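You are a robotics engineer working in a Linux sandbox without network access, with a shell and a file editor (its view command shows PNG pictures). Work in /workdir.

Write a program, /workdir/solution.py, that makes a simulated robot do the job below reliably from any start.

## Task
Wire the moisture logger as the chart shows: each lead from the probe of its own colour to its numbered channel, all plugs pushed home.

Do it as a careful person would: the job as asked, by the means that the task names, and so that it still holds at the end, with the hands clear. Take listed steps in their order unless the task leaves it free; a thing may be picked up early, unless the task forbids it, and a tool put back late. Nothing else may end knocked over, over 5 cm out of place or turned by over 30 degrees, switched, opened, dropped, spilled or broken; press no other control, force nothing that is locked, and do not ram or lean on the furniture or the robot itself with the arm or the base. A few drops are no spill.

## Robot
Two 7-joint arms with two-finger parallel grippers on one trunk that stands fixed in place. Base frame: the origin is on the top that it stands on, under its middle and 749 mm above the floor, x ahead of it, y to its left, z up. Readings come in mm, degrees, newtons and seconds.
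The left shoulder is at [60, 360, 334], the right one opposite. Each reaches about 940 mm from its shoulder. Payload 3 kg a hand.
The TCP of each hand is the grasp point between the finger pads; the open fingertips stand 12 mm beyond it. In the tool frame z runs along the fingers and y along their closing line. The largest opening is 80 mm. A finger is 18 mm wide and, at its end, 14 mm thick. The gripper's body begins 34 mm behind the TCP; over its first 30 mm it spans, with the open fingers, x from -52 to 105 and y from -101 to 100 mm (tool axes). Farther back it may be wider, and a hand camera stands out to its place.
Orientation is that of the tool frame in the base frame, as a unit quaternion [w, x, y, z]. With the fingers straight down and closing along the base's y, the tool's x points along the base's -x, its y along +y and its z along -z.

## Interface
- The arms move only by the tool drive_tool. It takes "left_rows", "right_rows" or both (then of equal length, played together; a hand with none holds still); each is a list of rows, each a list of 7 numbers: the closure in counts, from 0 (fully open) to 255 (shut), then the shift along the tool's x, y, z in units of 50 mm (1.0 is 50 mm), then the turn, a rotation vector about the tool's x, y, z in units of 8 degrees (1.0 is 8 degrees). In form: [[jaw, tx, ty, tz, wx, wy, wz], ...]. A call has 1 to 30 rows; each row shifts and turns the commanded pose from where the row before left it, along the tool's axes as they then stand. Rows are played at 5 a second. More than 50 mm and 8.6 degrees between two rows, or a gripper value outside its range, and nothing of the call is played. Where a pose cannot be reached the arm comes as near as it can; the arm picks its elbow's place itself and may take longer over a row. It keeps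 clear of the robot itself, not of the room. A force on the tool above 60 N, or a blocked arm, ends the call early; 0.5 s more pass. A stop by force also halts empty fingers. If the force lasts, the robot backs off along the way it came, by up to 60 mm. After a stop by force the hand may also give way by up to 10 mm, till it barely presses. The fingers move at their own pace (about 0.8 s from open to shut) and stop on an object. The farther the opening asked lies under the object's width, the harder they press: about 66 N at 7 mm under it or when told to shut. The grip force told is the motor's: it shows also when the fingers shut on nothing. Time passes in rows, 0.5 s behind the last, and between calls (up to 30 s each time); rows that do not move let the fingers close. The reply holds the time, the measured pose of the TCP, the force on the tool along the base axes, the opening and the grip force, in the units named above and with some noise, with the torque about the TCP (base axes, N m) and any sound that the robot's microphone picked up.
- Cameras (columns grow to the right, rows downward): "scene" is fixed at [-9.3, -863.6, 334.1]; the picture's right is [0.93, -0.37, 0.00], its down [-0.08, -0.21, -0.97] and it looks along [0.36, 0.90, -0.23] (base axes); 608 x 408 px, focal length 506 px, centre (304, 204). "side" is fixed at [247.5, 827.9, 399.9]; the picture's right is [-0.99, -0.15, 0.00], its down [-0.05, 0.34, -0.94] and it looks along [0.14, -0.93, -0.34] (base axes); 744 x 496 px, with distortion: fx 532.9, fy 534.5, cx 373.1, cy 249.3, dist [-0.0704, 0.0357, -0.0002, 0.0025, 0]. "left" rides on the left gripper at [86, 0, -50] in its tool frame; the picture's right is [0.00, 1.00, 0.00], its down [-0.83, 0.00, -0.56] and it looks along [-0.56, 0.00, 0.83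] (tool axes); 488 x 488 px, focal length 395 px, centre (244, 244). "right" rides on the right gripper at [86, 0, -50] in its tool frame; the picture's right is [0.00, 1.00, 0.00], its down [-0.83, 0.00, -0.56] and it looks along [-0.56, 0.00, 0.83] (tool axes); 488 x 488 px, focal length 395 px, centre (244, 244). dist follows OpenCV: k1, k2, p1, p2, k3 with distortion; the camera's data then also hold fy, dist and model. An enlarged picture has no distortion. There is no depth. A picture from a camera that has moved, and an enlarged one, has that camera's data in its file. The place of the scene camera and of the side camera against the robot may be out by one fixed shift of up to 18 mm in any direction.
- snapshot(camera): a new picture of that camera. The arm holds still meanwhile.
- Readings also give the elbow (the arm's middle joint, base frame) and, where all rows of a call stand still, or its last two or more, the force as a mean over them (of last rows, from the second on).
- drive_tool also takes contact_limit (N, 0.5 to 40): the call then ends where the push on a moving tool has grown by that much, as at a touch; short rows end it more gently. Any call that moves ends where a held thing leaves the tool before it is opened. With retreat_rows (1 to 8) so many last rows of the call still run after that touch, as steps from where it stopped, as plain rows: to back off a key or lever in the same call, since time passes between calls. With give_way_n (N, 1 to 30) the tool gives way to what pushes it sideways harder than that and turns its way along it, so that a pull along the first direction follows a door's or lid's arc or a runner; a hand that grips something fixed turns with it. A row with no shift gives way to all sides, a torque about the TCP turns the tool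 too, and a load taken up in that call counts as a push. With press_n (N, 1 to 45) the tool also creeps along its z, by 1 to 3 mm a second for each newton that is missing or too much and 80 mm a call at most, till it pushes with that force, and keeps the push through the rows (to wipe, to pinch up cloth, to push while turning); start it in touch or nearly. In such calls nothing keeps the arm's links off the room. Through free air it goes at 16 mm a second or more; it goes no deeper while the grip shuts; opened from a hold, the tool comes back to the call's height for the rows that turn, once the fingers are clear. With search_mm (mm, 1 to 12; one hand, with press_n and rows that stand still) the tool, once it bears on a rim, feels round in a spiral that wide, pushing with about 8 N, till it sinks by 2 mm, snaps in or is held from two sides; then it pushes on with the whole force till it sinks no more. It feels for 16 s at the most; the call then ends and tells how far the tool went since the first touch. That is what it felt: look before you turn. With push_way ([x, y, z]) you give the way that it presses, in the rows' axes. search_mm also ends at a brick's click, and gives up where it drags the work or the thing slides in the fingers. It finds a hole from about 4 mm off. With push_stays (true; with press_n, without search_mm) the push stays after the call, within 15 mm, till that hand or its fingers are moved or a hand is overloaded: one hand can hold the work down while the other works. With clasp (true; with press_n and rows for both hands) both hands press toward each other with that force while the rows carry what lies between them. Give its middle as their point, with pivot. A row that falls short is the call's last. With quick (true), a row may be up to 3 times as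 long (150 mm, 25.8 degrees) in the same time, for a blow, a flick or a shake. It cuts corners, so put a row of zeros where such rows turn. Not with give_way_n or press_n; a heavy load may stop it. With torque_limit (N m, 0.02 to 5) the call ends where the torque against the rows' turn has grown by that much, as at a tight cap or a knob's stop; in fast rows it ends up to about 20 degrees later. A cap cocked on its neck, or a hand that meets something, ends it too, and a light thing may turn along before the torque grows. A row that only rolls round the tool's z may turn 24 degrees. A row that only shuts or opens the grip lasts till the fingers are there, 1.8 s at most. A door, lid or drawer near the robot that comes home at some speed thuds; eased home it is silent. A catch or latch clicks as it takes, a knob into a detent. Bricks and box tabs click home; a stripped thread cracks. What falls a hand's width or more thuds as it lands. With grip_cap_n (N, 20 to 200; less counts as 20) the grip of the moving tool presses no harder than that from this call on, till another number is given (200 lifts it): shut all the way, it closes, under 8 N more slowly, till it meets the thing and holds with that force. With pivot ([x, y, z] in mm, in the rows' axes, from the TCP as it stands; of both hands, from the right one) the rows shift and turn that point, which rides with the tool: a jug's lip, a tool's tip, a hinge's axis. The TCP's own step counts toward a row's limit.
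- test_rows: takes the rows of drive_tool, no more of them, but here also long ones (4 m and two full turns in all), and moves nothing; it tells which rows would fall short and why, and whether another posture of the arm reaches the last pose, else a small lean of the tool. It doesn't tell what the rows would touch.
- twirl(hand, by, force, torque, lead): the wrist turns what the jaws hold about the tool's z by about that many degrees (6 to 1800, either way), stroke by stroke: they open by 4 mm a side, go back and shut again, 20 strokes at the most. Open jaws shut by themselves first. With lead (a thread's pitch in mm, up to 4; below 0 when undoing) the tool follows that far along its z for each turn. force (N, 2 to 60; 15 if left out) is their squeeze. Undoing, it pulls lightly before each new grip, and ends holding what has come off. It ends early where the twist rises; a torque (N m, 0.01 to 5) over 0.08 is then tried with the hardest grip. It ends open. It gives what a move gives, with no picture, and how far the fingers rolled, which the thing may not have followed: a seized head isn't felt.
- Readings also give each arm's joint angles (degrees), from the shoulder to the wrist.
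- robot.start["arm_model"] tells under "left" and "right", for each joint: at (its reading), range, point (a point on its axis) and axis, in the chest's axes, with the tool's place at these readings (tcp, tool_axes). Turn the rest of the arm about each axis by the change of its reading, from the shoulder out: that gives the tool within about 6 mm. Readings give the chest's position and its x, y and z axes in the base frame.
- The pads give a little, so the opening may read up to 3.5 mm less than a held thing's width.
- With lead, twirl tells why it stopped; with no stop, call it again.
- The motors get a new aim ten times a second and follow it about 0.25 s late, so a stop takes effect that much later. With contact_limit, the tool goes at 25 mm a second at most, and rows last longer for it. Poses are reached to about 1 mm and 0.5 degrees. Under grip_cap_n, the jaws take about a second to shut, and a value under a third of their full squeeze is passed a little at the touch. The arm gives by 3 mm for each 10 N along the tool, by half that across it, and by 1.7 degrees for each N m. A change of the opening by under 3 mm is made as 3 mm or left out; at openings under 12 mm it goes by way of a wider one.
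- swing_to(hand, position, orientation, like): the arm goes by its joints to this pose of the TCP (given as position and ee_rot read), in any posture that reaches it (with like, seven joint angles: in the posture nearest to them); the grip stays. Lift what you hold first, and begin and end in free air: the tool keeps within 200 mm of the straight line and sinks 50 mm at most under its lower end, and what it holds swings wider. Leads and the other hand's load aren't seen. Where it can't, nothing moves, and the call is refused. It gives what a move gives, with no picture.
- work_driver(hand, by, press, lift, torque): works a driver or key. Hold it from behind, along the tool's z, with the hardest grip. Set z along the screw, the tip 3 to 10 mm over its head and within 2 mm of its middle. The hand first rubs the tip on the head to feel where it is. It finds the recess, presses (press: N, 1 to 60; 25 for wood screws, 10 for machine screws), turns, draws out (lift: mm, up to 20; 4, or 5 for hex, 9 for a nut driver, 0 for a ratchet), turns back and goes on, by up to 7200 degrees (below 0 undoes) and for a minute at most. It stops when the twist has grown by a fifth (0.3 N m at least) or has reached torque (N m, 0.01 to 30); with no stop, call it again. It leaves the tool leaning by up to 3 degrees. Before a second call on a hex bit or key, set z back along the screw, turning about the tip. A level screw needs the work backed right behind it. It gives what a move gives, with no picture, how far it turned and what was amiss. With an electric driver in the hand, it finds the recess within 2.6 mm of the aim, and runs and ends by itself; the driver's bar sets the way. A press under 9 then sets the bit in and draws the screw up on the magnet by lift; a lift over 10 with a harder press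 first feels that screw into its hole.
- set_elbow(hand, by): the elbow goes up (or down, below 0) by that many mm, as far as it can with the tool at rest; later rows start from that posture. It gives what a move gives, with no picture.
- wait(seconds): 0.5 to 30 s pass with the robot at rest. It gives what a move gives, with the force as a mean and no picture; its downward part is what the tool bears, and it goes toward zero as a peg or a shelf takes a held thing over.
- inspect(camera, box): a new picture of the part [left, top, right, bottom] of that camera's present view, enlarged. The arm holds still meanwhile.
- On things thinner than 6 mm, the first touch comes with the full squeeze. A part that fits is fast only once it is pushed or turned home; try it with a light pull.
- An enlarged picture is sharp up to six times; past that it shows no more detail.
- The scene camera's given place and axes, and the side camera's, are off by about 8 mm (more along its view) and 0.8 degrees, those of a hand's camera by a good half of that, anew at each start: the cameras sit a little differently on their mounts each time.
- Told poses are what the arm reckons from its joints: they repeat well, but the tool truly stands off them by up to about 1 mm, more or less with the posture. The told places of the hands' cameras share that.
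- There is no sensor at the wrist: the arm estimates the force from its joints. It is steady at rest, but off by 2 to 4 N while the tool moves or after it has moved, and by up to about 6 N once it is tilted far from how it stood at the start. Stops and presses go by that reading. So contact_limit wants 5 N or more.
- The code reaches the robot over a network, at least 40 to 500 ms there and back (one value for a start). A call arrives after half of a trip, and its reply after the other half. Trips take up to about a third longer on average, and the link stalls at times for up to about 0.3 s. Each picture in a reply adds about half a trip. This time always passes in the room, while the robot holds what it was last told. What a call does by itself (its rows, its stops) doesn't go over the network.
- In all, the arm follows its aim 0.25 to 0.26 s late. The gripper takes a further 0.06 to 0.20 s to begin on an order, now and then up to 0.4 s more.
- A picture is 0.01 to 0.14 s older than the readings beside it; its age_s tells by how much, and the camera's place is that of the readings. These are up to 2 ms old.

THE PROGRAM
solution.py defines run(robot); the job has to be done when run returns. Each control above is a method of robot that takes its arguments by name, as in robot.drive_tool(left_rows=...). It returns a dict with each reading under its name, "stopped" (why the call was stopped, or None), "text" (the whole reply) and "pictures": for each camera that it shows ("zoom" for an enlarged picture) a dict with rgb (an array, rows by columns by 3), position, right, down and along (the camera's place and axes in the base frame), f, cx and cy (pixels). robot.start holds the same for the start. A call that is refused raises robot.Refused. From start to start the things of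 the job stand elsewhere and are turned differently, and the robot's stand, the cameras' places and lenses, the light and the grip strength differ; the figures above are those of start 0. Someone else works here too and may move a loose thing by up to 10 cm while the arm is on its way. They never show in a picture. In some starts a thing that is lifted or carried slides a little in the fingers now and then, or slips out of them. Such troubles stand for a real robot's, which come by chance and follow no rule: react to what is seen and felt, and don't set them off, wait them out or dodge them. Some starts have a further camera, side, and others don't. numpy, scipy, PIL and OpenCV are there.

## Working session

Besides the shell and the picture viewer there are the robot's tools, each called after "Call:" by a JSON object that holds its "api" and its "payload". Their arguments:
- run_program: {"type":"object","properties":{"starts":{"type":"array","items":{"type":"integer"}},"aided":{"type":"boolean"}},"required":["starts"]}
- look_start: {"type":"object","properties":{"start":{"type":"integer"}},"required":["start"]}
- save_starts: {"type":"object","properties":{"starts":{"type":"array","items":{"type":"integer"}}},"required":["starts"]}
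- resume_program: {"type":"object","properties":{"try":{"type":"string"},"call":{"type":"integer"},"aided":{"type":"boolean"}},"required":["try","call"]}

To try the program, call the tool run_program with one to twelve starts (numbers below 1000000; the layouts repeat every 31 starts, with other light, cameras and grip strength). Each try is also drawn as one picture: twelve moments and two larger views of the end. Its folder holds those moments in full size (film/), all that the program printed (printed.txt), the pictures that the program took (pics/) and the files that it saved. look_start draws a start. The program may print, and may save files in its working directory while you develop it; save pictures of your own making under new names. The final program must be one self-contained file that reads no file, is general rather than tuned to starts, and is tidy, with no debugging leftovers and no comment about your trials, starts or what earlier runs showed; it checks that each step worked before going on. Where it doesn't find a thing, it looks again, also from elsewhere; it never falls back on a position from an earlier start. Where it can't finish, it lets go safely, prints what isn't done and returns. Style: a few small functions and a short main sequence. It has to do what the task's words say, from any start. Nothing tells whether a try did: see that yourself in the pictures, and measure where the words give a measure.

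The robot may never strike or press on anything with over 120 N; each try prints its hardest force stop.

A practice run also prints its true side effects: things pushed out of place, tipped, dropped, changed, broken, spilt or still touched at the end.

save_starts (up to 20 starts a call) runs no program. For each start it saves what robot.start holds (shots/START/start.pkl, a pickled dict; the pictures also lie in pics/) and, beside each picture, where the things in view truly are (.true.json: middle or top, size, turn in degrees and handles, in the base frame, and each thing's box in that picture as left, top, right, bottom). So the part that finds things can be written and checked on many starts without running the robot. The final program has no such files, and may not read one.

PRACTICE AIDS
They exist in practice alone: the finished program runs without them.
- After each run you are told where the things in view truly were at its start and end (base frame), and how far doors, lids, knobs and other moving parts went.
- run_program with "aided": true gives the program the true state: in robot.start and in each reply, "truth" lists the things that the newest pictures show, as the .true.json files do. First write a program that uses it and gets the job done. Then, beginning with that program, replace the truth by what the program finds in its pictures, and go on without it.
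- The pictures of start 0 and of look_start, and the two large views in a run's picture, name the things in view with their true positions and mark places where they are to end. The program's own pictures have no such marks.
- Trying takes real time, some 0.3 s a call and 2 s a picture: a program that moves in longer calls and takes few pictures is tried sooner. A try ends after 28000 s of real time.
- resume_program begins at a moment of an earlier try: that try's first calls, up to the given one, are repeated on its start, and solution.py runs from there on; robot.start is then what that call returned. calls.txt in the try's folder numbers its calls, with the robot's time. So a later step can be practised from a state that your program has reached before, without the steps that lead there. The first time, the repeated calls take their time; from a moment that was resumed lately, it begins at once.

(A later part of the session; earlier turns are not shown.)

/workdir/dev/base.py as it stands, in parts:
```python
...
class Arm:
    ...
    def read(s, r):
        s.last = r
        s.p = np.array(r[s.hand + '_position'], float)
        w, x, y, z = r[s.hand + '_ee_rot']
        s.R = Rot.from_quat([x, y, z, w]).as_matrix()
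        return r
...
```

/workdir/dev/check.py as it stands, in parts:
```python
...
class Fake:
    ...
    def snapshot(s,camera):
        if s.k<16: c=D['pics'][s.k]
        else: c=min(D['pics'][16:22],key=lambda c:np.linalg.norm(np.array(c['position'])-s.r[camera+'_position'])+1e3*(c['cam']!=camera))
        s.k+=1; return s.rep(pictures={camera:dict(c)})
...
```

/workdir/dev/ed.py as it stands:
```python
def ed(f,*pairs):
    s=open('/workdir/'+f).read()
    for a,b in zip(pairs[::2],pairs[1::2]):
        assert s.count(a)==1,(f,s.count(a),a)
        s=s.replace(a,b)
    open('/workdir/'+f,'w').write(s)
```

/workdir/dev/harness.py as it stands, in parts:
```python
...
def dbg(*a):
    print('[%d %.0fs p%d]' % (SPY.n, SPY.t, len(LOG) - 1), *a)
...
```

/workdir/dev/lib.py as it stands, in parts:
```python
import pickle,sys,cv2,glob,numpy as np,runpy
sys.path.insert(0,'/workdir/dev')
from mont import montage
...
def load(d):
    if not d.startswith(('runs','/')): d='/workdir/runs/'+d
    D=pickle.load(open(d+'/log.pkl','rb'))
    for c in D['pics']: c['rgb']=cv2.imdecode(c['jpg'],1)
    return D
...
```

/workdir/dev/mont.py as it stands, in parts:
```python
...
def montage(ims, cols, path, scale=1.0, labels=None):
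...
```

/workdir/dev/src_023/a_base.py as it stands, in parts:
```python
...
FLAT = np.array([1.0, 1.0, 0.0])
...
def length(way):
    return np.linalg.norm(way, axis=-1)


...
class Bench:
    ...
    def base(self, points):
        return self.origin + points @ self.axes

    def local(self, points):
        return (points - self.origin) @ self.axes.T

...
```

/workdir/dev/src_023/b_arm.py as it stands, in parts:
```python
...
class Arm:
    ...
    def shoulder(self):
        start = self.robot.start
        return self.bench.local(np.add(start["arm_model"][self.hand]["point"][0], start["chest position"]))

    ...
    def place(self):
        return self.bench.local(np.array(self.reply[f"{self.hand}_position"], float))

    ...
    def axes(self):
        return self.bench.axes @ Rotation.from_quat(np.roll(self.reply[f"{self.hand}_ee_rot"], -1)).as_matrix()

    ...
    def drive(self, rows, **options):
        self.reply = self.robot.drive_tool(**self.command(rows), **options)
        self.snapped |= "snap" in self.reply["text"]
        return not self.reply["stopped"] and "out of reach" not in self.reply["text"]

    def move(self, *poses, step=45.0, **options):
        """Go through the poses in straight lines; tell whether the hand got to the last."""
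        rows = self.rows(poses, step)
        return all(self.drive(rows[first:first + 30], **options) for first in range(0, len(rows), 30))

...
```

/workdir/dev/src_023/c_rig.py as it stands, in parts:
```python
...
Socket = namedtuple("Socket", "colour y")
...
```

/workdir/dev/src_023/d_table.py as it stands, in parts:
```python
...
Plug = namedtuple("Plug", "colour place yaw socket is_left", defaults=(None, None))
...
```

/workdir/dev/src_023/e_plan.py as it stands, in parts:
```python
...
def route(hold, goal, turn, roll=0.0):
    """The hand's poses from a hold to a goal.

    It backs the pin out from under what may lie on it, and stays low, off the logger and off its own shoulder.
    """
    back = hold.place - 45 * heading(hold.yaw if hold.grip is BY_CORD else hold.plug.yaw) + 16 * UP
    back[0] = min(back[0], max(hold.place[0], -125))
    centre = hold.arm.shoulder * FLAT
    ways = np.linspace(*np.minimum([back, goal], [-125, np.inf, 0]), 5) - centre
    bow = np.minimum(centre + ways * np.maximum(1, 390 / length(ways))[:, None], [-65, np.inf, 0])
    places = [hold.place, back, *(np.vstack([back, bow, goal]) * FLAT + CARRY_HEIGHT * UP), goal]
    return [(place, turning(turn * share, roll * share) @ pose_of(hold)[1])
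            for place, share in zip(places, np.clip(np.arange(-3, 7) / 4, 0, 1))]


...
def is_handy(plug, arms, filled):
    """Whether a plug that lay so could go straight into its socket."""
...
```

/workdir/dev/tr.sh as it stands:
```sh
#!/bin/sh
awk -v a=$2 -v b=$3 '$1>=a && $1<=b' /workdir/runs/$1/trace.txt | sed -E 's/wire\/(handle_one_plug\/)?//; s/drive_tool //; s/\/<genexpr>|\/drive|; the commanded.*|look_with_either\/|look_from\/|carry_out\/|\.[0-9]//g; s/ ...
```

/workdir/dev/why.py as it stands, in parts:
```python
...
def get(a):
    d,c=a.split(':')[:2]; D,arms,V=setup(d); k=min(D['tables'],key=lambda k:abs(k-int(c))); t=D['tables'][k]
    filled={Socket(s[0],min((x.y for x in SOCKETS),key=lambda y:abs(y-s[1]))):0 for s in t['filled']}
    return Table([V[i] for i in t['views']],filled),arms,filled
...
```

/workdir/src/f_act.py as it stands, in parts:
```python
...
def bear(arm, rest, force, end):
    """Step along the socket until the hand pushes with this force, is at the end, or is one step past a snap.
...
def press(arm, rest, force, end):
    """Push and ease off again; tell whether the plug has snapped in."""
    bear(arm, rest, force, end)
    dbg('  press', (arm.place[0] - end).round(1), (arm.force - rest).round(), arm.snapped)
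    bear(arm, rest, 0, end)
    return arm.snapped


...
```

```bash
cd /workdir && cat > /tmp/e1.py <<'EOF'
import sys; sys.path.insert(0,'/workdir/dev')
from ed import ed
ed('src/e_plan.py',
'''and stays low, off the logger and off its own shoulder.''','''and stays low, off the logger and off the robot.''',
'''    centre = hold.arm.shoulder * FLAT
    ways = np.linspace(*np.minimum([back, goal], [-125, np.inf, 0]), 5) - centre
    bow = np.minimum(centre + ways * np.maximum(1, 390 / length(ways))[:, None], [-65, np.inf, 0])
''','''    bow = np.linspace(*np.minimum([back, goal], [-125, np.inf, 0]), 5)
    for centre, radius in ((hold.arm.shoulder, 390), (hold.arm.bench.local(np.zeros(3)), 180)):
        ways = (bow - centre) * FLAT
        bow = np.minimum(bow + ways * np.maximum(0, radius / length(ways) - 1)[:, None], [-65, np.inf, 0])
''')
EOF
python3 /tmp/e1.py; cat > dev/why3.py <<'EOF'
from why import *
for a in sys.argv[1:]:
    T,arms,filled=get(a); filled={s:0 for s in filled if s.y!=-310}; print(a,[x.shoulder[:2].round() for x in arms], 'y from 100 to -440; yaw -110,-80,-45,0')
    p=Plug(5,None,0,Socket(5,-400),False)
    for x in range(-95,-336,-40):
        print('%4d'%x,*[''.join('#' if is_handy(p._replace(place=np.array([x,y,6.]),yaw=yaw),arms,filled) else '.' for y in range(100,-441,-30)) for yaw in (-110,-80,-45,0)])
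EOF
time python3 dev/why3.py 023_start1:765:k 023_start4:630:k 023_start11:778:k
```

```text
023_start1:765:k [array([-499.,  -59.]), array([  24., -555.])] y from 100 to -440; yaw -110,-80,-45,0
 -95 ................... ................... ................... #############......
-135 ..........#.##..... ..#..#....#........ #.#.......##....... ###########........
-175 ..#..#...##........ ..#.##.#.##........ ###########........ ###########........
-215 ###########........ ###########........ .##########........ ##########.........
-255 ###########........ ..#########........ .###............... ##.......#.........
-295 .###.....##........ ..#................ ................... ...................
-335 ................... ................... ................... ...................
023_start4:630:k [array([-460.,  336.]), array([-378., -380.])] y from 100 to -440; yaw -110,-80,-45,0
 -95 ................... ................... ................... ##########.....####
-135 #..#.#..#.#........ #..#.##.#.......... #....#............. ##########.........
-175 ##.####.#.......... #.##.####.......... ########........... ##########.........
-215 ########........... ########........... ########........... #########..........
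-255 ########........... #######............ #######............ ########...........
-295 #######............ #######............ ######............. #######............
-335 ###................ ##................. ##................. ##.................
023_start11:778:k [array([-407.,  485.]), array([-384., -234.])] y from 100 to -440; yaw -110,-80,-45,0
 -95 ................... ................... ................... ######.........####
-135 .................## ................### ...............#### #####...........###
-175 ................... ..................# #.##.............## #####.............#
-215 ................... ................... ##................. ####...............
-255 ................... ................... ................... ###................
-295 ................... ................... ................... ...................
-335 ................... ................... ................... ...................
real	0m5.610s
user	0m5.617s
sys	0m0.208s
```

```bash
cd /workdir && grep -B8 -A3 "GONE" runs/023_start7/out.txt | cut -c1-110; echo; grep -h -B3 "press.*False" runs/023_start{0,10,12}/out.txt | grep -v "ck -\?[0-9]" | grep -A3 "push" | cut -c1-110; echo; grep -h -B1 " ck " runs/023_*/out.txt | grep press | awk '{printf "%s ", $5}'
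```

```text
[815 1761s p118]   ck -119 True 0.8 12.3
[830 1796s p118]   press -8.9 [-43.   1.   4.] False
[838 1808s p118]   ck -399 True -0.1 5.3
[853 1846s p118]   press -9.1 [-42.  -1.   2.] False
[859 1855s p118]   ck 220 True -0.3 5.6
[875 1893s p118]   press -7.8 [-44.   1.  -0.] False
[884 1906s p118]   ck 24 True 1.1 12.3
[902 1949s p118]   press -11.1 [-44.   1.   1.] False
[913 1966s p118] GONE -219 True -2.3 4.0
[930 2003s p118]   press -10.8 [-44.   2.   1.] False
[940 2019s p118]   ck -72 True -1.9 5.6
[956 2054s p118]   press -8.1 [-44.   1.   1.] False

[127 213s p25]   push [-12.1  -0.7   0.4]
[140 234s p25]   press -12.3 [-52.  -2.   2.] False
--
[395 831s p61]   push [-18.9  -0.3  -0.9]
[398 841s p62]   push [-16.7   0.2   1.7]
[401 848s p63]   push [-17.1   0.4  -1.2]
[413 866s p64]   press -1.3 [1. 1. 2.] False
--
[895 1928s p134]   push [-18.1   1.3  -0.5]
[898 1937s p135]   push [-16.1   2.5   1.1]
[901 1955s p136]   push [-16.6   1.8   0. ]
[908 1964s p137]   press 22.3 [18. -0. -2.] False
--
[124 242s p24]   took [1.3 0.  0.6] 12.6
[128 269s p25]   push [-12.   -0.3  -0.6]
[138 288s p25]   press 1.8 [-20.   2.  -2.] False
--
[731 1780s p111]   push [-25.3   0.4  -0.2]
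[734 1788s p112]   push [-25.3   0.4  -0.5]
[737 1795s p113]   push [-24.9   0.3  -1. ]
[745 1808s p114]   press -0.2 [ 2.  1. -2.] False
--
[833 2056s p130]   push [-16.3   0.4   0.3]
[836 2066s p131]   push [-13.3   1.4  -0.3]
[846 2084s p131]   press -4.0 [-33.   0.   2.] True
[871 2142s p131]   press -10.0 [-45.  -3.   1.] False
[896 2202s p131]   press -9.0 [-42.   1.   4.] False

-10.0 -9.0 -9.4 -8.9 -10.3 -8.6 -9.2 -8.4 -9.3 -8.2 -7.8 -10.9 -8.8 -8.2 -7.4 -7.5 -9.3 -8.3 -10.1 -9.0 -8.6 -8.8 -10.0 1.2 -6.9 -8.2 -6.6 -8.9 -8.3 -9.0 -9.3 -6.5 -9.7 -8.4 0.8 -8.2 -8.2 -8.8 -10.4 -10.3 -8.0 -8.9 -9.1 -7.8 -10.8 -8.1 -10.2 -7.8 -7.1 -9.3 -9.5 -8.1 0.1 -7.8 -9.6 -6.1 -8.1 0.2 -8.2 -8.9 -9.4 -9.2 -9.1 -10.3 -9.6 -10.4 -9.3 -8.9 -10.5 -10.6 -9.0 
```

```bash
cd /workdir && cat dev/mont.py dev/lib.py | head -50; sh dev/tr.sh 023_start10 125 152 200; grep -h -B1 " ck " runs/023_*/out.txt | grep -c "press.*True"
```

```text
import cv2, numpy as np, sys
def montage(ims, cols, path, scale=1.0, labels=None):
    ims=[cv2.resize(i,None,fx=scale,fy=scale,interpolation=cv2.INTER_AREA if scale<1 else cv2.INTER_CUBIC) for i in ims]
    h=max(i.shape[0] for i in ims); w=max(i.shape[1] for i in ims)
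    rows=(len(ims)+cols-1)//cols
    out=np.zeros((rows*h,cols*w,3),np.uint8)
    for k,i in enumerate(ims):
        if i.ndim==2: i=cv2.cvtColor(i,cv2.COLOR_GRAY2BGR)
        i=i.copy()
        if labels: cv2.putText(i,str(labels[k]),(4,16),0,0.55,(0,255,255),2)
        out[k//cols*h:k//cols*h+i.shape[0],k%cols*w:k%cols*w+i.shape[1]]=i
    cv2.imwrite(path,out)
if __name__=='__main__':
    out,cols,scale=sys.argv[1],int(sys.argv[2]),float(sys.argv[3])
    fs=sys.argv[4:]
    montage([cv2.imread(f) for f in fs],cols,out,scale,[f.replace('/pics/',':').replace('.png','')[-22:] for f in fs])
import pickle,sys,cv2,glob,numpy as np,runpy
sys.path.insert(0,'/workdir/dev')
from mont import montage
np.set_printoptions(precision=1,suppress=True,linewidth=200)
def load(d):
    if not d.startswith(('runs','/')): d='/workdir/runs/'+d
    D=pickle.load(open(d+'/log.pkl','rb'))
    for c in D['pics']: c['rgb']=cv2.imdecode(c['jpg'],1)
    return D
def src(*files):
    g={'dbg':lambda *a:None}
    exec(compile(''.join(open(f).read() for f in files),'x','exec'),g); return g
def up(c): return np.ascontiguousarray(c['rgb'][::-1,::-1,::-1])
125 241 snapshot None take/dbg_snap  pic 25
126 261 left move posit=[563,252,49] ft_fo=[1,0,1] grip_=12 joint=[5,25,6,137,7,11,-40]
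127 262 left push_home posit=[563,252,49] ft_fo=[1,0,1] grip_=12 joint=[5,25,6,137,7,11,-40]
128 268 left push_home/enter posit=[582,232,49] ft_fo=[-1,0,-0] grip_=12 joint=[8,27,4,131,6,16,-36] the left tool went since the first touch: [5, -5, 0] stopped in row 2 (left hand): it sank and bear
129 270 left push_home/press/bear posit=[582,232,50] ft_fo=[-5,5,1] grip_=12 joint=[9,27,4,131,6,16,-36]
130 272 left push_home/press/bear posit=[582,232,50] ft_fo=[-11,10,4] grip_=12 joint=[9,27,4,131,6,16,-36]
131 274 left push_home/press/bear posit=[583,231,50] ft_fo=[-13,14,6] grip_=12 joint=[9,27,4,131,6,16,-36]
132 276 left push_home/press/bear posit=[583,231,49] ft_fo=[-13,17,5] grip_=12 joint=[9,27,4,131,5,17,-36]
133 278 left push_home/press/bear posit=[584,229,50] ft_fo=[-17,17,2] grip_=12 joint=[9,27,4,130,5,17,-35]
134 280 left push_home/press/bear posit=[586,228,49] ft_fo=[-17,18,1] grip_=12 joint=[9,27,4,130,5,17,-35]
135 282 left push_home/press/bear posit=[588,226,49] ft_fo=[-19,18,2] grip_=12 joint=[9,28,3,130,5,17,-35]
136 283 left push_home/press/bear posit=[590,224,49] ft_fo=[-13,18,2] grip_=12 joint=[10,28,3,129,5,18,-35]
137 285 left push_home/press/bear posit=[592,222,49] ft_fo=[-14,16,1] grip_=12 joint=[10,28,3,128,5,18,-35]
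138 287 left push_home/press/bear posit=[594,220,49] ft_fo=[-12,16,0] grip_=12 joint=[10,28,3,128,5,18,-34]
139 289 left push_home/press/bear posit=[594,220,49] ft_fo=[-7,10,-1] grip_=12 joint=[10,28,3,128,5,18,-34]
140 291 left push_home/press/bear posit=[594,220,49] ft_fo=[-2,6,-1] grip_=12 joint=[10,28,3,128,5,18,-35]
141 293 left push_home/press/bear posit=[594,220,49] ft_fo=[-1,4,-1] grip_=12 joint=[10,28,4,128,5,18,-35]
142 294 left push_home/press/bear posit=[594,220,49] ft_fo=[-0,1,-1] grip_=12 joint=[10,28,4,128,5,17,-35]
143 296 left push_home/set_fingers posit=[595,220,50] ft_fo=[0,0,0] grip_=20 joint=[10,28,3,128,5,17,-35]
144 298 left push_home/move posit=[565,248,50] ft_fo=[2,1,-0] grip_=20 joint=[5,25,6,136,7,11,-39]
145 300 left push_home/press_by_sleeve/set_fingers posit=[565,248,50] ft_fo=[2,0,-0] grip_=4 joint=[5,25,6,136,7,11,-39]
146 301 left let_go/set_fingers posit=[565,248,50] ft_fo=[2,0,-0] grip_=23 joint=[5,25,6,136,7,11,-39]
147 305 left let_go/move posit=[565,248,105] ft_fo=[-0,1,0] grip_=23 joint=[5,16,7,138,7,19,-39]
148 315 left let_go/rise/move posit=[565,249,335] ft_fo=[-1,0,-1] grip_=23 joint=[4,-8,6,129,6,52,-36]
149 317 swing_to left survey/look/swing/swing_once posit=[478,386,345] ft_fo=[0,1,-0] grip_=23 joint=[-7,-33,9,156,-33,37,-108]
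150 319 left survey/look/set_fingers posit=[478,386,345] ft_fo=[0,1,-0] grip_=80 joint=[-7,-33,9,156,-33,37,-108]
151 319 snapshot None survey/look/look_from  pic 26
152 323 swing_to left survey/look/swing/swing_once posit=[266,128,345] ft_fo=[1,2,2] grip_=80 joint=[70,-34,-3,150,-31,84,-58]
0
```

```bash
cd /workdir && cat > dev/pics.py <<'EOF'
from lib import *
# pics.py cols scale RUN:p,p,p ...
ims=[];lab=[]
for a in sys.argv[3:]:
    d,ps=a.split(':'); D=load(d)
    for p in ps.split(','): ims.append(np.ascontiguousarray(D['pics'][int(p)]['rgb'][:,:,::-1])); lab.append(d[-7:]+':'+p)
montage(ims,int(sys.argv[1]),'v/a.png',float(sys.argv[2]),lab)
EOF
python3 dev/pics.py 4 0.9 023_start0:60,61,63,64,133,134,136,137 023_start12:110,111,113,114; grep -A9 "close 3 9 white.*FIRM" runs/023_start0/out.txt | head -9 | cut -c1-130;  grep -A9 "close 10 2 black.*FIRM" runs/023_start0/out.txt | head -9 | cut -c1-130; grep -A9 "close 11 1 black.*FIRM" runs/023_start12/out.txt | head -9 | cut -c1-130
```

```text
[384 791s p60]  close 3 9 white (-143,-286,-66) FIRM  left lean 16 flip 0 cost 0.2 -> (-59,-310) sock -310
[391 806s p60]   took [ 0.1 -0.2  0.5] 12.5
[395 831s p61]   push [-18.9  -0.3  -0.9]
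[398 841s p62]   push [-16.7   0.2   1.7]
[401 848s p63]   push [-17.1   0.4  -1.2]
[413 866s p64]   press -1.3 [1. 1. 2.] False
[413 866s p64]   back from [ -60.3 -309.2   58.4]
[415 878s p65]   laid True [-0.2 -0.1  0.9] 12.5
[427 904s p68] plan 3 9 white (-142,-292,-56) FIRM  left lean 16 flip 180 cost 0.2 -> (-59,-310) sock -310
[884 1881s p133]  close 10 2 black (-294,-119,-103) FIRM  right lean 8 flip 180 cost 0.8 -> (-59,-401) sock -401
[891 1894s p133]   took [0.  0.5 0.4] 12.5
[895 1928s p134]   push [-18.1   1.3  -0.5]
[898 1937s p135]   push [-16.1   2.5   1.1]
[901 1955s p136]   push [-16.6   1.8   0. ]
[908 1964s p137]   press 22.3 [18. -0. -2.] False
[911 1969s p137]   back from [ -36.7 -399.    54.6]
[914 1972s p138]   laid False [ 254.9 -282.6   39.5] 12.5
[927 1997s p142] plan 10 2 black (-24,-411,-0) BY_CORD 90 right lean 0 flip 0 cost 4.3 -> (-211,-183) sock -401
[719 1738s p110]  close 11 1 black (-197,-266,-173) FIRM  right lean 16 flip 180 cost 0.8 -> (-59,-401) sock -401
[726 1753s p110]   took [0.8 0.2 0.2] 12.5
[731 1780s p111]   push [-25.3   0.4  -0.2]
[734 1788s p112]   push [-25.3   0.4  -0.5]
[737 1795s p113]   push [-24.9   0.3  -1. ]
[745 1808s p114]   press -0.2 [ 2.  1. -2.] False
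[745 1808s p114]   back from [ -59.2 -398.6   52.7]
[748 1826s p115]   laid True [-0.5  0.1 -0.5] 12.7
[760 1854s p118] plan 11 1 black (-200,-265,-177) BY_SIDES  left lean 0 flip 0 cost 2.1 -> (-215,-200) sock -401
```

View /workdir/v/a.png

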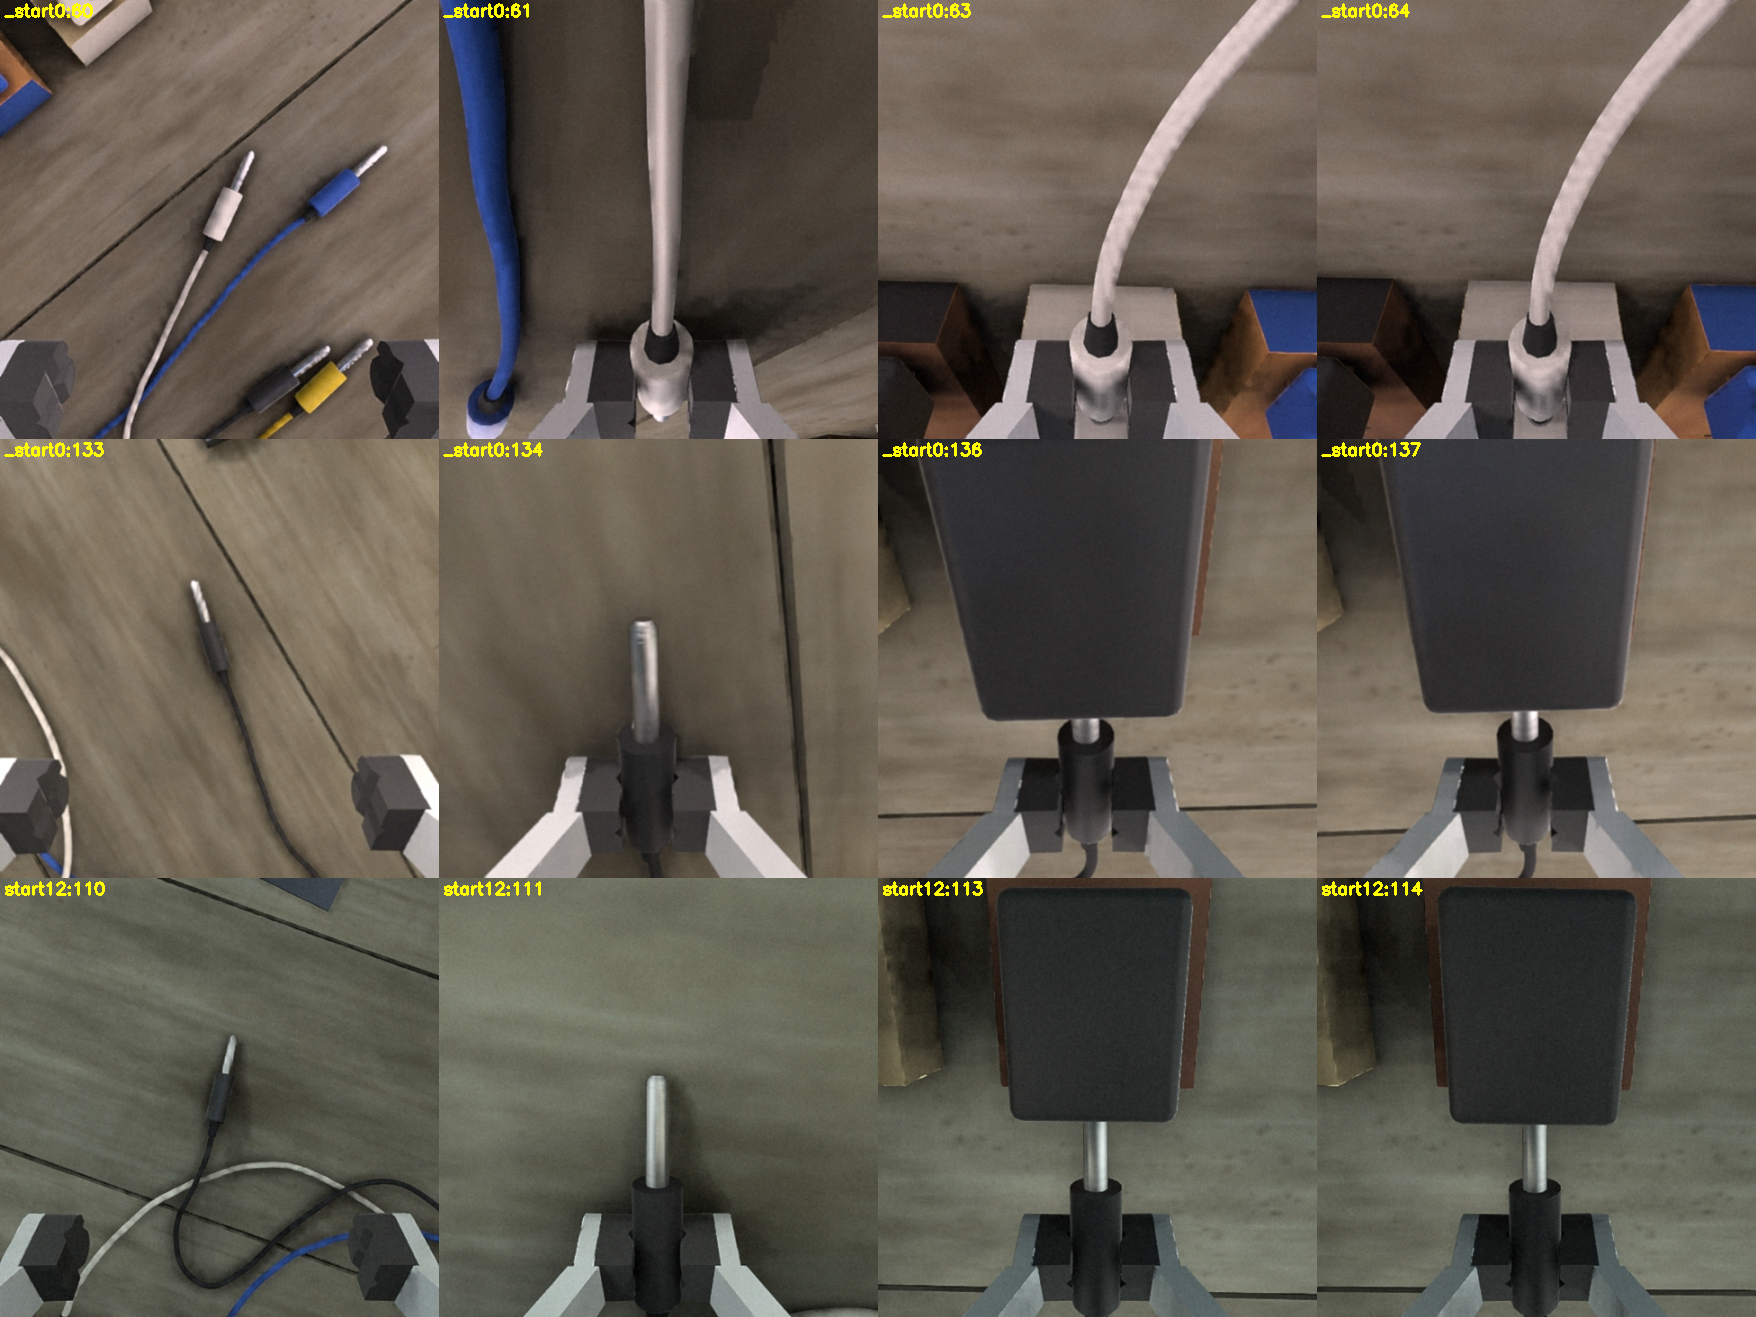

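```bash
cd /workdir && cat dev/mkexp.py; sh dev/tr.sh 023_start12 729 738 330 | grep -v snapshot; sh dev/tr.sh 023_start0 126 160 110 | grep -v snapshot | cut -c1-100
```

```text
from lib import *
# mkexp.py RUN body.py : solution.py = src + fixed calibration of RUN + body (defines exp(L,R))
D=pickle.load(open(f'runs/{sys.argv[1]}/log.pkl','rb')); S=pickle.load(open('shots/0/start.pkl','rb'))
s=''.join(open(f).read() for f in sorted(glob.glob('src/*.py')))+open(sys.argv[2]).read()+f'''
def run(robot):
    robot.start.setdefault("arm_model",{ {h:{'point':[list(map(float,S['arm_model'][h]['point'][0]))]} for h in ('left','right')} })
    bench=Bench({D['bench'][0].tolist()},{D['bench'][1]}); L,R=Arm(robot,"left",bench),Arm(robot,"right",bench); L.other,R.other=R,L
    L.mount,R.mount=np.array({D['mounts']['left'].tolist()}),np.array({D['mounts']['right'].tolist()})
    KEEP.update(bench=(bench.origin, bench.yaw), mounts=dict(left=L.mount,right=R.mount))
    exp(L,R)
SOCKETS=[Socket(c,y) for c,y in enumerate((400,310,220,-220,-310,-400))]+[Socket(c,y) for c,y in enumerate((72,-24,-72,120,24,-120))]
'''
open('solution.py','w').write(s+''.join(open(f'dev/{f}.py').read() for f in ('harness','draw','hooks')))
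729 1771 right move posit=[468,-392,55] ft_fo=[-0,-2,3] grip_=12 joint=[-30,21,10,143,-112,-3,-94]
730 1773 right push_home posit=[468,-392,55] ft_fo=[-0,-2,3] grip_=12 joint=[-30,21,10,143,-111,-3,-94]
731 1780 right push_home/enter posit=[482,-390,54] ft_fo=[-5,-0,-2] grip_=12 joint=[-32,23,13,140,-115,-3,-91] the right tool went since the first touch: [0, -0, -1] stopped in row 2 (right hand): it sank and bears again, or is held from two sides
733 1782 right push_home/enter/move posit=[482,-390,54] ft_fo=[-8,-0,-3] grip_=12 joint=[-31,23,12,140,-114,-3,-92]
734 1787 right push_home/enter posit=[482,-390,54] ft_fo=[-1,-1,1] grip_=12 joint=[-32,23,13,140,-114,-4,-92] the right tool went since the first touch: [0, 0, -0] stopped in row 2 (right hand): it sank and bears again, or is held from two sides
736 1789 right push_home/enter/move posit=[482,-390,54] ft_fo=[-16,-0,-17] grip_=12 joint=[-21,22,2,141,-104,-7,-101]
737 1795 right push_home/enter posit=[482,-390,53] ft_fo=[-3,-1,0] grip_=12 joint=[-27,22,8,140,-111,-4,-95] the right tool went since the first touch: [0, -0, -0] stopped in row 2 (right hand): it sank and bears again, or is held from two sides
126 205 right push_home posit=[401,232,43] ft_fo=[-0,-0,-1] grip_=12 joint=[83,48,-24,97,19,34,43]
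127 213 right push_home/enter posit=[428,234,45] ft_fo=[-2,-0,0] grip_=12 joint=[78,50,-22,92,19,38,
128 214 right push_home/press/bear posit=[428,234,45] ft_fo=[-6,-2,0] grip_=12 joint=[78,50,-22,91,1
129 216 right push_home/press/bear posit=[428,234,46] ft_fo=[-13,-4,2] grip_=12 joint=[78,50,-22,91,
130 218 right push_home/press/bear posit=[428,235,46] ft_fo=[-17,-6,3] grip_=12 joint=[78,50,-22,91,
131 219 right push_home/press/bear posit=[428,235,46] ft_fo=[-21,-6,2] grip_=12 joint=[78,50,-22,91,
132 221 right push_home/press/bear posit=[428,234,46] ft_fo=[-26,-4,1] grip_=12 joint=[78,50,-22,91,
133 223 right push_home/press/bear posit=[430,234,46] ft_fo=[-29,-5,1] grip_=12 joint=[78,50,-22,91,
134 224 right push_home/press/bear posit=[430,235,46] ft_fo=[-36,-9,1] grip_=12 joint=[78,50,-22,91,
135 226 right push_home/press/bear posit=[430,235,46] ft_fo=[-41,-8,2] grip_=12 joint=[78,50,-22,90,
136 228 right push_home/press/bear posit=[430,235,46] ft_fo=[-43,-7,0] grip_=12 joint=[78,50,-22,90,
137 229 right push_home/press/bear posit=[430,235,46] ft_fo=[-45,-9,1] grip_=12 joint=[77,50,-22,90,
138 231 right push_home/press/bear posit=[430,235,46] ft_fo=[-48,-9,0] grip_=12 joint=[77,50,-22,90,
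139 232 right push_home/press/bear posit=[430,235,46] ft_fo=[-48,-5,-1] grip_=12 joint=[77,50,-22,90
140 234 right push_home/press/bear posit=[430,235,46] ft_fo=[-51,-8,0] grip_=12 joint=[77,50,-22,90,
141 235 right push_home/press/bear posit=[430,235,46] ft_fo=[-44,-2,-2] grip_=12 joint=[77,50,-21,90
142 237 right push_home/press/bear posit=[430,235,46] ft_fo=[-40,-2,-2] grip_=12 joint=[77,50,-21,90
143 239 right push_home/press/bear posit=[430,235,46] ft_fo=[-33,0,-4] grip_=12 joint=[77,50,-21,90,
144 240 right push_home/press/bear posit=[430,235,46] ft_fo=[-26,1,-4] grip_=12 joint=[77,50,-21,90,
145 242 right push_home/press/bear posit=[430,235,46] ft_fo=[-21,0,-4] grip_=12 joint=[77,50,-21,90,
146 243 right push_home/press/bear posit=[430,235,46] ft_fo=[-18,-0,-3] grip_=12 joint=[77,50,-21,90
147 245 right push_home/press/bear posit=[430,235,46] ft_fo=[-12,1,-2] grip_=12 joint=[77,50,-21,91,
148 247 right push_home/press/bear posit=[430,235,45] ft_fo=[-6,4,-4] grip_=12 joint=[77,50,-21,91,1
149 248 right push_home/press/bear posit=[430,235,45] ft_fo=[-5,3,-4] grip_=12 joint=[77,50,-21,91,1
150 250 right push_home/press/bear posit=[430,235,45] ft_fo=[-4,-0,-1] grip_=12 joint=[77,50,-22,91,
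151 251 right push_home/press/bear posit=[430,235,45] ft_fo=[-2,2,-2] grip_=12 joint=[77,50,-22,91,1
152 253 right push_home/set_fingers posit=[430,235,45] ft_fo=[-0,-0,0] grip_=21 joint=[77,50,-22,91,
153 255 right push_home/move posit=[406,231,47] ft_fo=[0,-0,-0] grip_=21 joint=[82,48,-23,97,18,33,4
154 256 right push_home/press_by_sleeve/set_fingers posit=[406,232,47] ft_fo=[0,2,-0] grip_=5 joint=
155 258 right push_home/press_by_sleeve/press/bear posit=[406,232,47] ft_fo=[-4,-0,0] grip_=5 joint=
156 259 right push_home/press_by_sleeve/press/bear posit=[406,233,46] ft_fo=[-9,-2,1] grip_=4 joint=
157 261 right push_home/press_by_sleeve/press/bear posit=[406,232,46] ft_fo=[-13,-4,2] grip_=3 joint
158 263 right push_home/press_by_sleeve/press/bear posit=[406,232,46] ft_fo=[-19,-6,1] grip_=3 joint
159 264 right push_home/press_by_sleeve/press/bear posit=[406,233,46] ft_fo=[-25,-7,1] grip_=3 joint
160 266 right push_home/press_by_sleeve/press/bear posit=[406,233,46] ft_fo=[-29,-7,1] grip_=3 joint
```

```bash
cd /workdir && cat > dev/pushes.py <<'EOF'
import sys,glob,re,numpy as np
# per push: lean/flip : depth after each search > peak force (* snapped)
for f in sorted(glob.glob(f'/workdir/runs/{sys.argv[1]}_*/out.txt'),key=lambda f:int(re.search(r'start(\d+)',f)[1])):
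    txt=open(f).read(); tr={int(l.split()[0]):l for l in open(f.replace('out.txt','trace.txt')) if l[0].isdigit()}
    yaw=np.radians(float(re.findall(r'right \d+ .*\] (\S+)\n',txt)[-1])); o=[]
    for blk in txt.split(']  close ')[1:]:
        head=blk.split('\n')[0]; body=blk.split('] plan')[0]; ms=list(re.finditer(r'\[(\d+) .*push \[(.*)\]',body))
        if not ms: continue
        k=int(ms[-1][1]); F=[0]; sn=False
        while 'push_home' in tr[k]:
            m=re.search(r'ft_fo=\[(.*?)\]',tr[k])
            if m and not sn: F.append(-np.array(m[1].split(','),float)@[np.cos(yaw),np.sin(yaw),0])
            sn|='heard: snap' in tr[k]; k+=1
        o.append(','.join('%.0f'%-float(m[2].split()[0]) for m in ms)+'>%.0f'%max(F)+'!'*(not sn))
    print(re.search(r'start(\d+)',f)[1],'|',*o)
EOF
python3 dev/pushes.py 023
cat > /tmp/body.py <<'EOF'

def exp(L,R):
    arm=min((L,R),key=lambda a:a.place[2]); arm.opening=0
    def rd(tag): dbg(tag,arm.place,arm.force,(arm.bench.axes@arm.reply[arm.hand+'_torque']*100).round(),arm.snapped)
    def zoom():
        c=arm.robot.snapshot(camera='scene')['pictures']['scene']; d=arm.bench.base(np.array([-25,arm.place[1],48]))-c['position']
        u,v=np.array([d@c['right'],d@c['down']])/(d@c['along'])*c['f']+[c['cx'],c['cy']]
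        arm.robot.inspect(camera='scene',box=[int(u-50),int(v-36),int(u+50),int(v+36)])
    arm.drive(np.zeros((3,6))); rd('start'); zoom(); rest=np.array([0,0,1.])
    for f in (0,12,20,30,0):
        bear(arm,rest,f,-30); rd('bear %d'%f)
    zoom()
    for tilt in ((-4,0),(8,0),(-4,4),(0,-8)):
        mouth=np.array([0,arm.place[1],48]); T=Rotation.from_euler('yz',tilt,degrees=True).as_matrix()
        arm.move((mouth+T@(arm.place-mouth),T@arm.axes),step=2); arm.drive(np.zeros((3,6))); rd(tilt)
        for f in (20,0):
            bear(arm,rest,f,-30); rd('bear %d'%f)
    zoom()
EOF
python3 dev/mkexp.py 023_start12 /tmp/body.py
```

```text
0 | 12>52 10>37 18,12>35 19,17,17>0! 12>38 14>40 17,13>36 14>40 13>30 12>29 12>38 18,16,17>8! 13>45
1 | 12>29 11>21 11>31 12>23 12>28 12>27 11>16 10>18 10>23 13>25 11>25
2 | 8>13 10>14 8>12 10>18 11>16 9>15 8>15 11>19 11>18 -1>1 11>18 10>16
4 | 12>32 11>24 11>28 11>23 10>15 9>19 13>24 10>29 9>17 10>17 12>24
6 | 8>20 7>14 10>19 6>13 0>2 -0>1 11>19 8>18 9>16 -2>1 9>21
7 | -1>0 -0>0 12>18 11>19 23,1>1 -1>2 -1>2 18,10>23 0>1 10>19 -0>2 11>16
8 | 1>0 8>14 1>0 -1>0 1>1 -0>0 10>12 -0>0 -2>1 8>13 1>0 4>11
9 | 12>33 10>23 11>19 12>25 11>17 13>20 11>22 13>33 1>3 12>20 22,12>34 12>25
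10 | 12>27! 11>26 8>22 10>26 12>25 11>22 11>26 12>23 11>24 11>27
11 | 11>22 11>23 11>27 11>16 22,11>23 12>27 11>23 12>26 11>22 12>20 11>22
12 | 11>22 10>25 11>23 11>14 11>22 11>18 11>23 12>22 12>23 8>16 14>17 25,25,25>6! 16,13>29
13 | 10>20 11>22 11>18 11>22 11>22 11>21 12>17 10>21 22,11>24 10>21 10>23 13>22
```

Call:
{"api": "resume_program", "payload": {"try": "023_start12", "call": 731}}

```text
start 12: the program ran to its end; ended at 1859 s after 49 calls; force stops 0; side effects: mp black lead b is still touched; picture: runs/024_start12/film.png
truly, at the start (base frame, mm): red lead middle [339.0, -1.0, 2.0]; red plug middle [305.0, 265.0, 6.0], turned 6.0 degrees; red plug middle [332.0, -262.0, 6.0], turned 153.0 degrees; yellow lead middle [229.0, -11.0, 2.0]; yellow plug middle [181.0, 247.0, 6.0], turned -166.0 degrees; yellow plug middle [158.0, -232.0, 6.0], turned -65.0 degrees; green lead middle [427.0, 12.0, 3.0]; green plug middle [408.0, 251.0, 6.0], turned -133.0 degrees; green plug middle [436.0, -228.0, 6.0], turned 5.0 degrees; blue lead middle [277.0, 29.0, 3.0]; blue plug middle [232.0, 272.0, 6.0], turned -135.0 degrees; blue plug middle [308.0, -228.0, 6.0], turned 12.0 degrees; white lead middle [336.0, 18.0, 3.0]; white plug middle [367.0, 263.0, 6.0], turned -27.0 degrees; white plug middle [397.0, -232.0, 6.0], turned -174.0 degrees; black lead middle [246.0, -56.0, 2.0]
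truly, at the end (base frame, mm): red lead middle [336.0, 236.0, 19.0]; red plug middle [433.0, 410.0, 47.0], turned -76.0 degrees; red plug middle [468.0, 84.0, 47.0], turned -84.0 degrees; yellow lead middle [348.0, 142.0, 20.0]; yellow plug middle [443.0, 320.0, 47.0], turned 95.0 degrees; yellow plug middle [479.0, -12.0, 47.0], turned -89.0 degrees; green lead middle [356.0, 60.0, 18.0]; green plug middle [452.0, 231.0, 47.0], turned 96.0 degrees; green plug middle [484.0, -59.0, 47.0], turned 97.0 degrees; blue lead middle [369.0, -50.0, 22.0]; blue plug middle [463.0, 132.0, 47.0], turned -83.0 degrees; blue plug middle [500.0, -206.0, 47.0], turned 99.0 degrees; white lead middle [380.0, -153.0, 20.0]; white plug middle [473.0, 36.0, 47.0], turned -83.0 degrees; white plug middle [510.0, -296.0, 47.0], turned -85.0 degrees; black lead middle [370.0, -239.0, 21.0]
```

```bash
cd /workdir && cat runs/024_start12/out.txt | cut -c1-120; python3 dev/pics.py 3 0.9 024_start12:1,3,5
```

```text
[1 1782s p-1] start [ -45.2 -400.5   55. ] [-4.9  0.2 -1.4] [  4. -57. -17.] False
[4 1785s p1] bear 0 [ -45.2 -400.5   55. ] [-1.3 -1.  -2. ] [  4. -49. -13.] False
[7 1790s p1] bear 12 [ -45.2 -400.5   55. ] [-11.2  -0.4   1.6] [  2. -47. -16.] False
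[8 1792s p1] bear 20 [ -45.2 -400.5   55. ] [-19.3  -1.9   1.4] [  1. -54. -15.] False
[10 1795s p1] bear 30 [ -45.2 -400.5   55. ] [-29.8  -0.5   1.3] [  0. -60. -22.] False
[13 1800s p1] bear 0 [ -45.2 -400.5   54.9] [-0.7  1.6  0.6] [  6. -34. -12.] False
[17 1804s p3] (-4, 0) [ -45.6 -400.8   51.5] [ 1.4 -0.1  1.3] [  5. -23.  -3.] False
[21 1812s p3] bear 20 [ -41.5 -400.5   51.2] [-17.4   0.3   2. ] [  1. -30. -27.] False
[24 1817s p3] bear 0 [ -41.4 -400.4   51.1] [-1.2  0.2  1. ] [  2. -21. -30.] False
[26 1821s p3] (8, 0) [ -40.7 -400.7   51.7] [ -4.2   1.5 -23.4] [ 10. -97.  -4.] False
[29 1826s p3] bear 20 [ -40.6 -400.7   51.7] [-21.4  -0.1  -1. ] [  4. -83. -12.] False
[31 1830s p3] bear 0 [ -40.6 -400.7   51.6] [ 1.7 -1.3  2.5] [  8. -54.  -7.] False
[33 1833s p3] (-4, 4) [ -40.8 -402.2   49.1] [0.5 1.9 5.1] [ 12. -18. -64.] False
[36 1838s p3] bear 20 [ -40.8 -402.2   49.2] [-18.3  -0.6   3.2] [ 25. -24. -53.] False
[40 1845s p3] bear 0 [ -40.8 -402.2   49.1] [-0.9 -0.3  1.3] [ 22. -17. -48.] False
[42 1848s p3] (0, -8) [ -40.8 -397.4   49.1] [-0.7 -4.2  0.1] [18. 18. 22.] False
[44 1852s p3] bear 20 [ -40.8 -397.4   49.2] [-18.5  -1.5   1.2] [-0. -4.  1.] False
[47 1857s p3] bear 0 [ -40.8 -397.5   49.1] [ 0.9  1.  -0.4] [9. 6. 0.] False
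real 74 s, cpu 1 s
```

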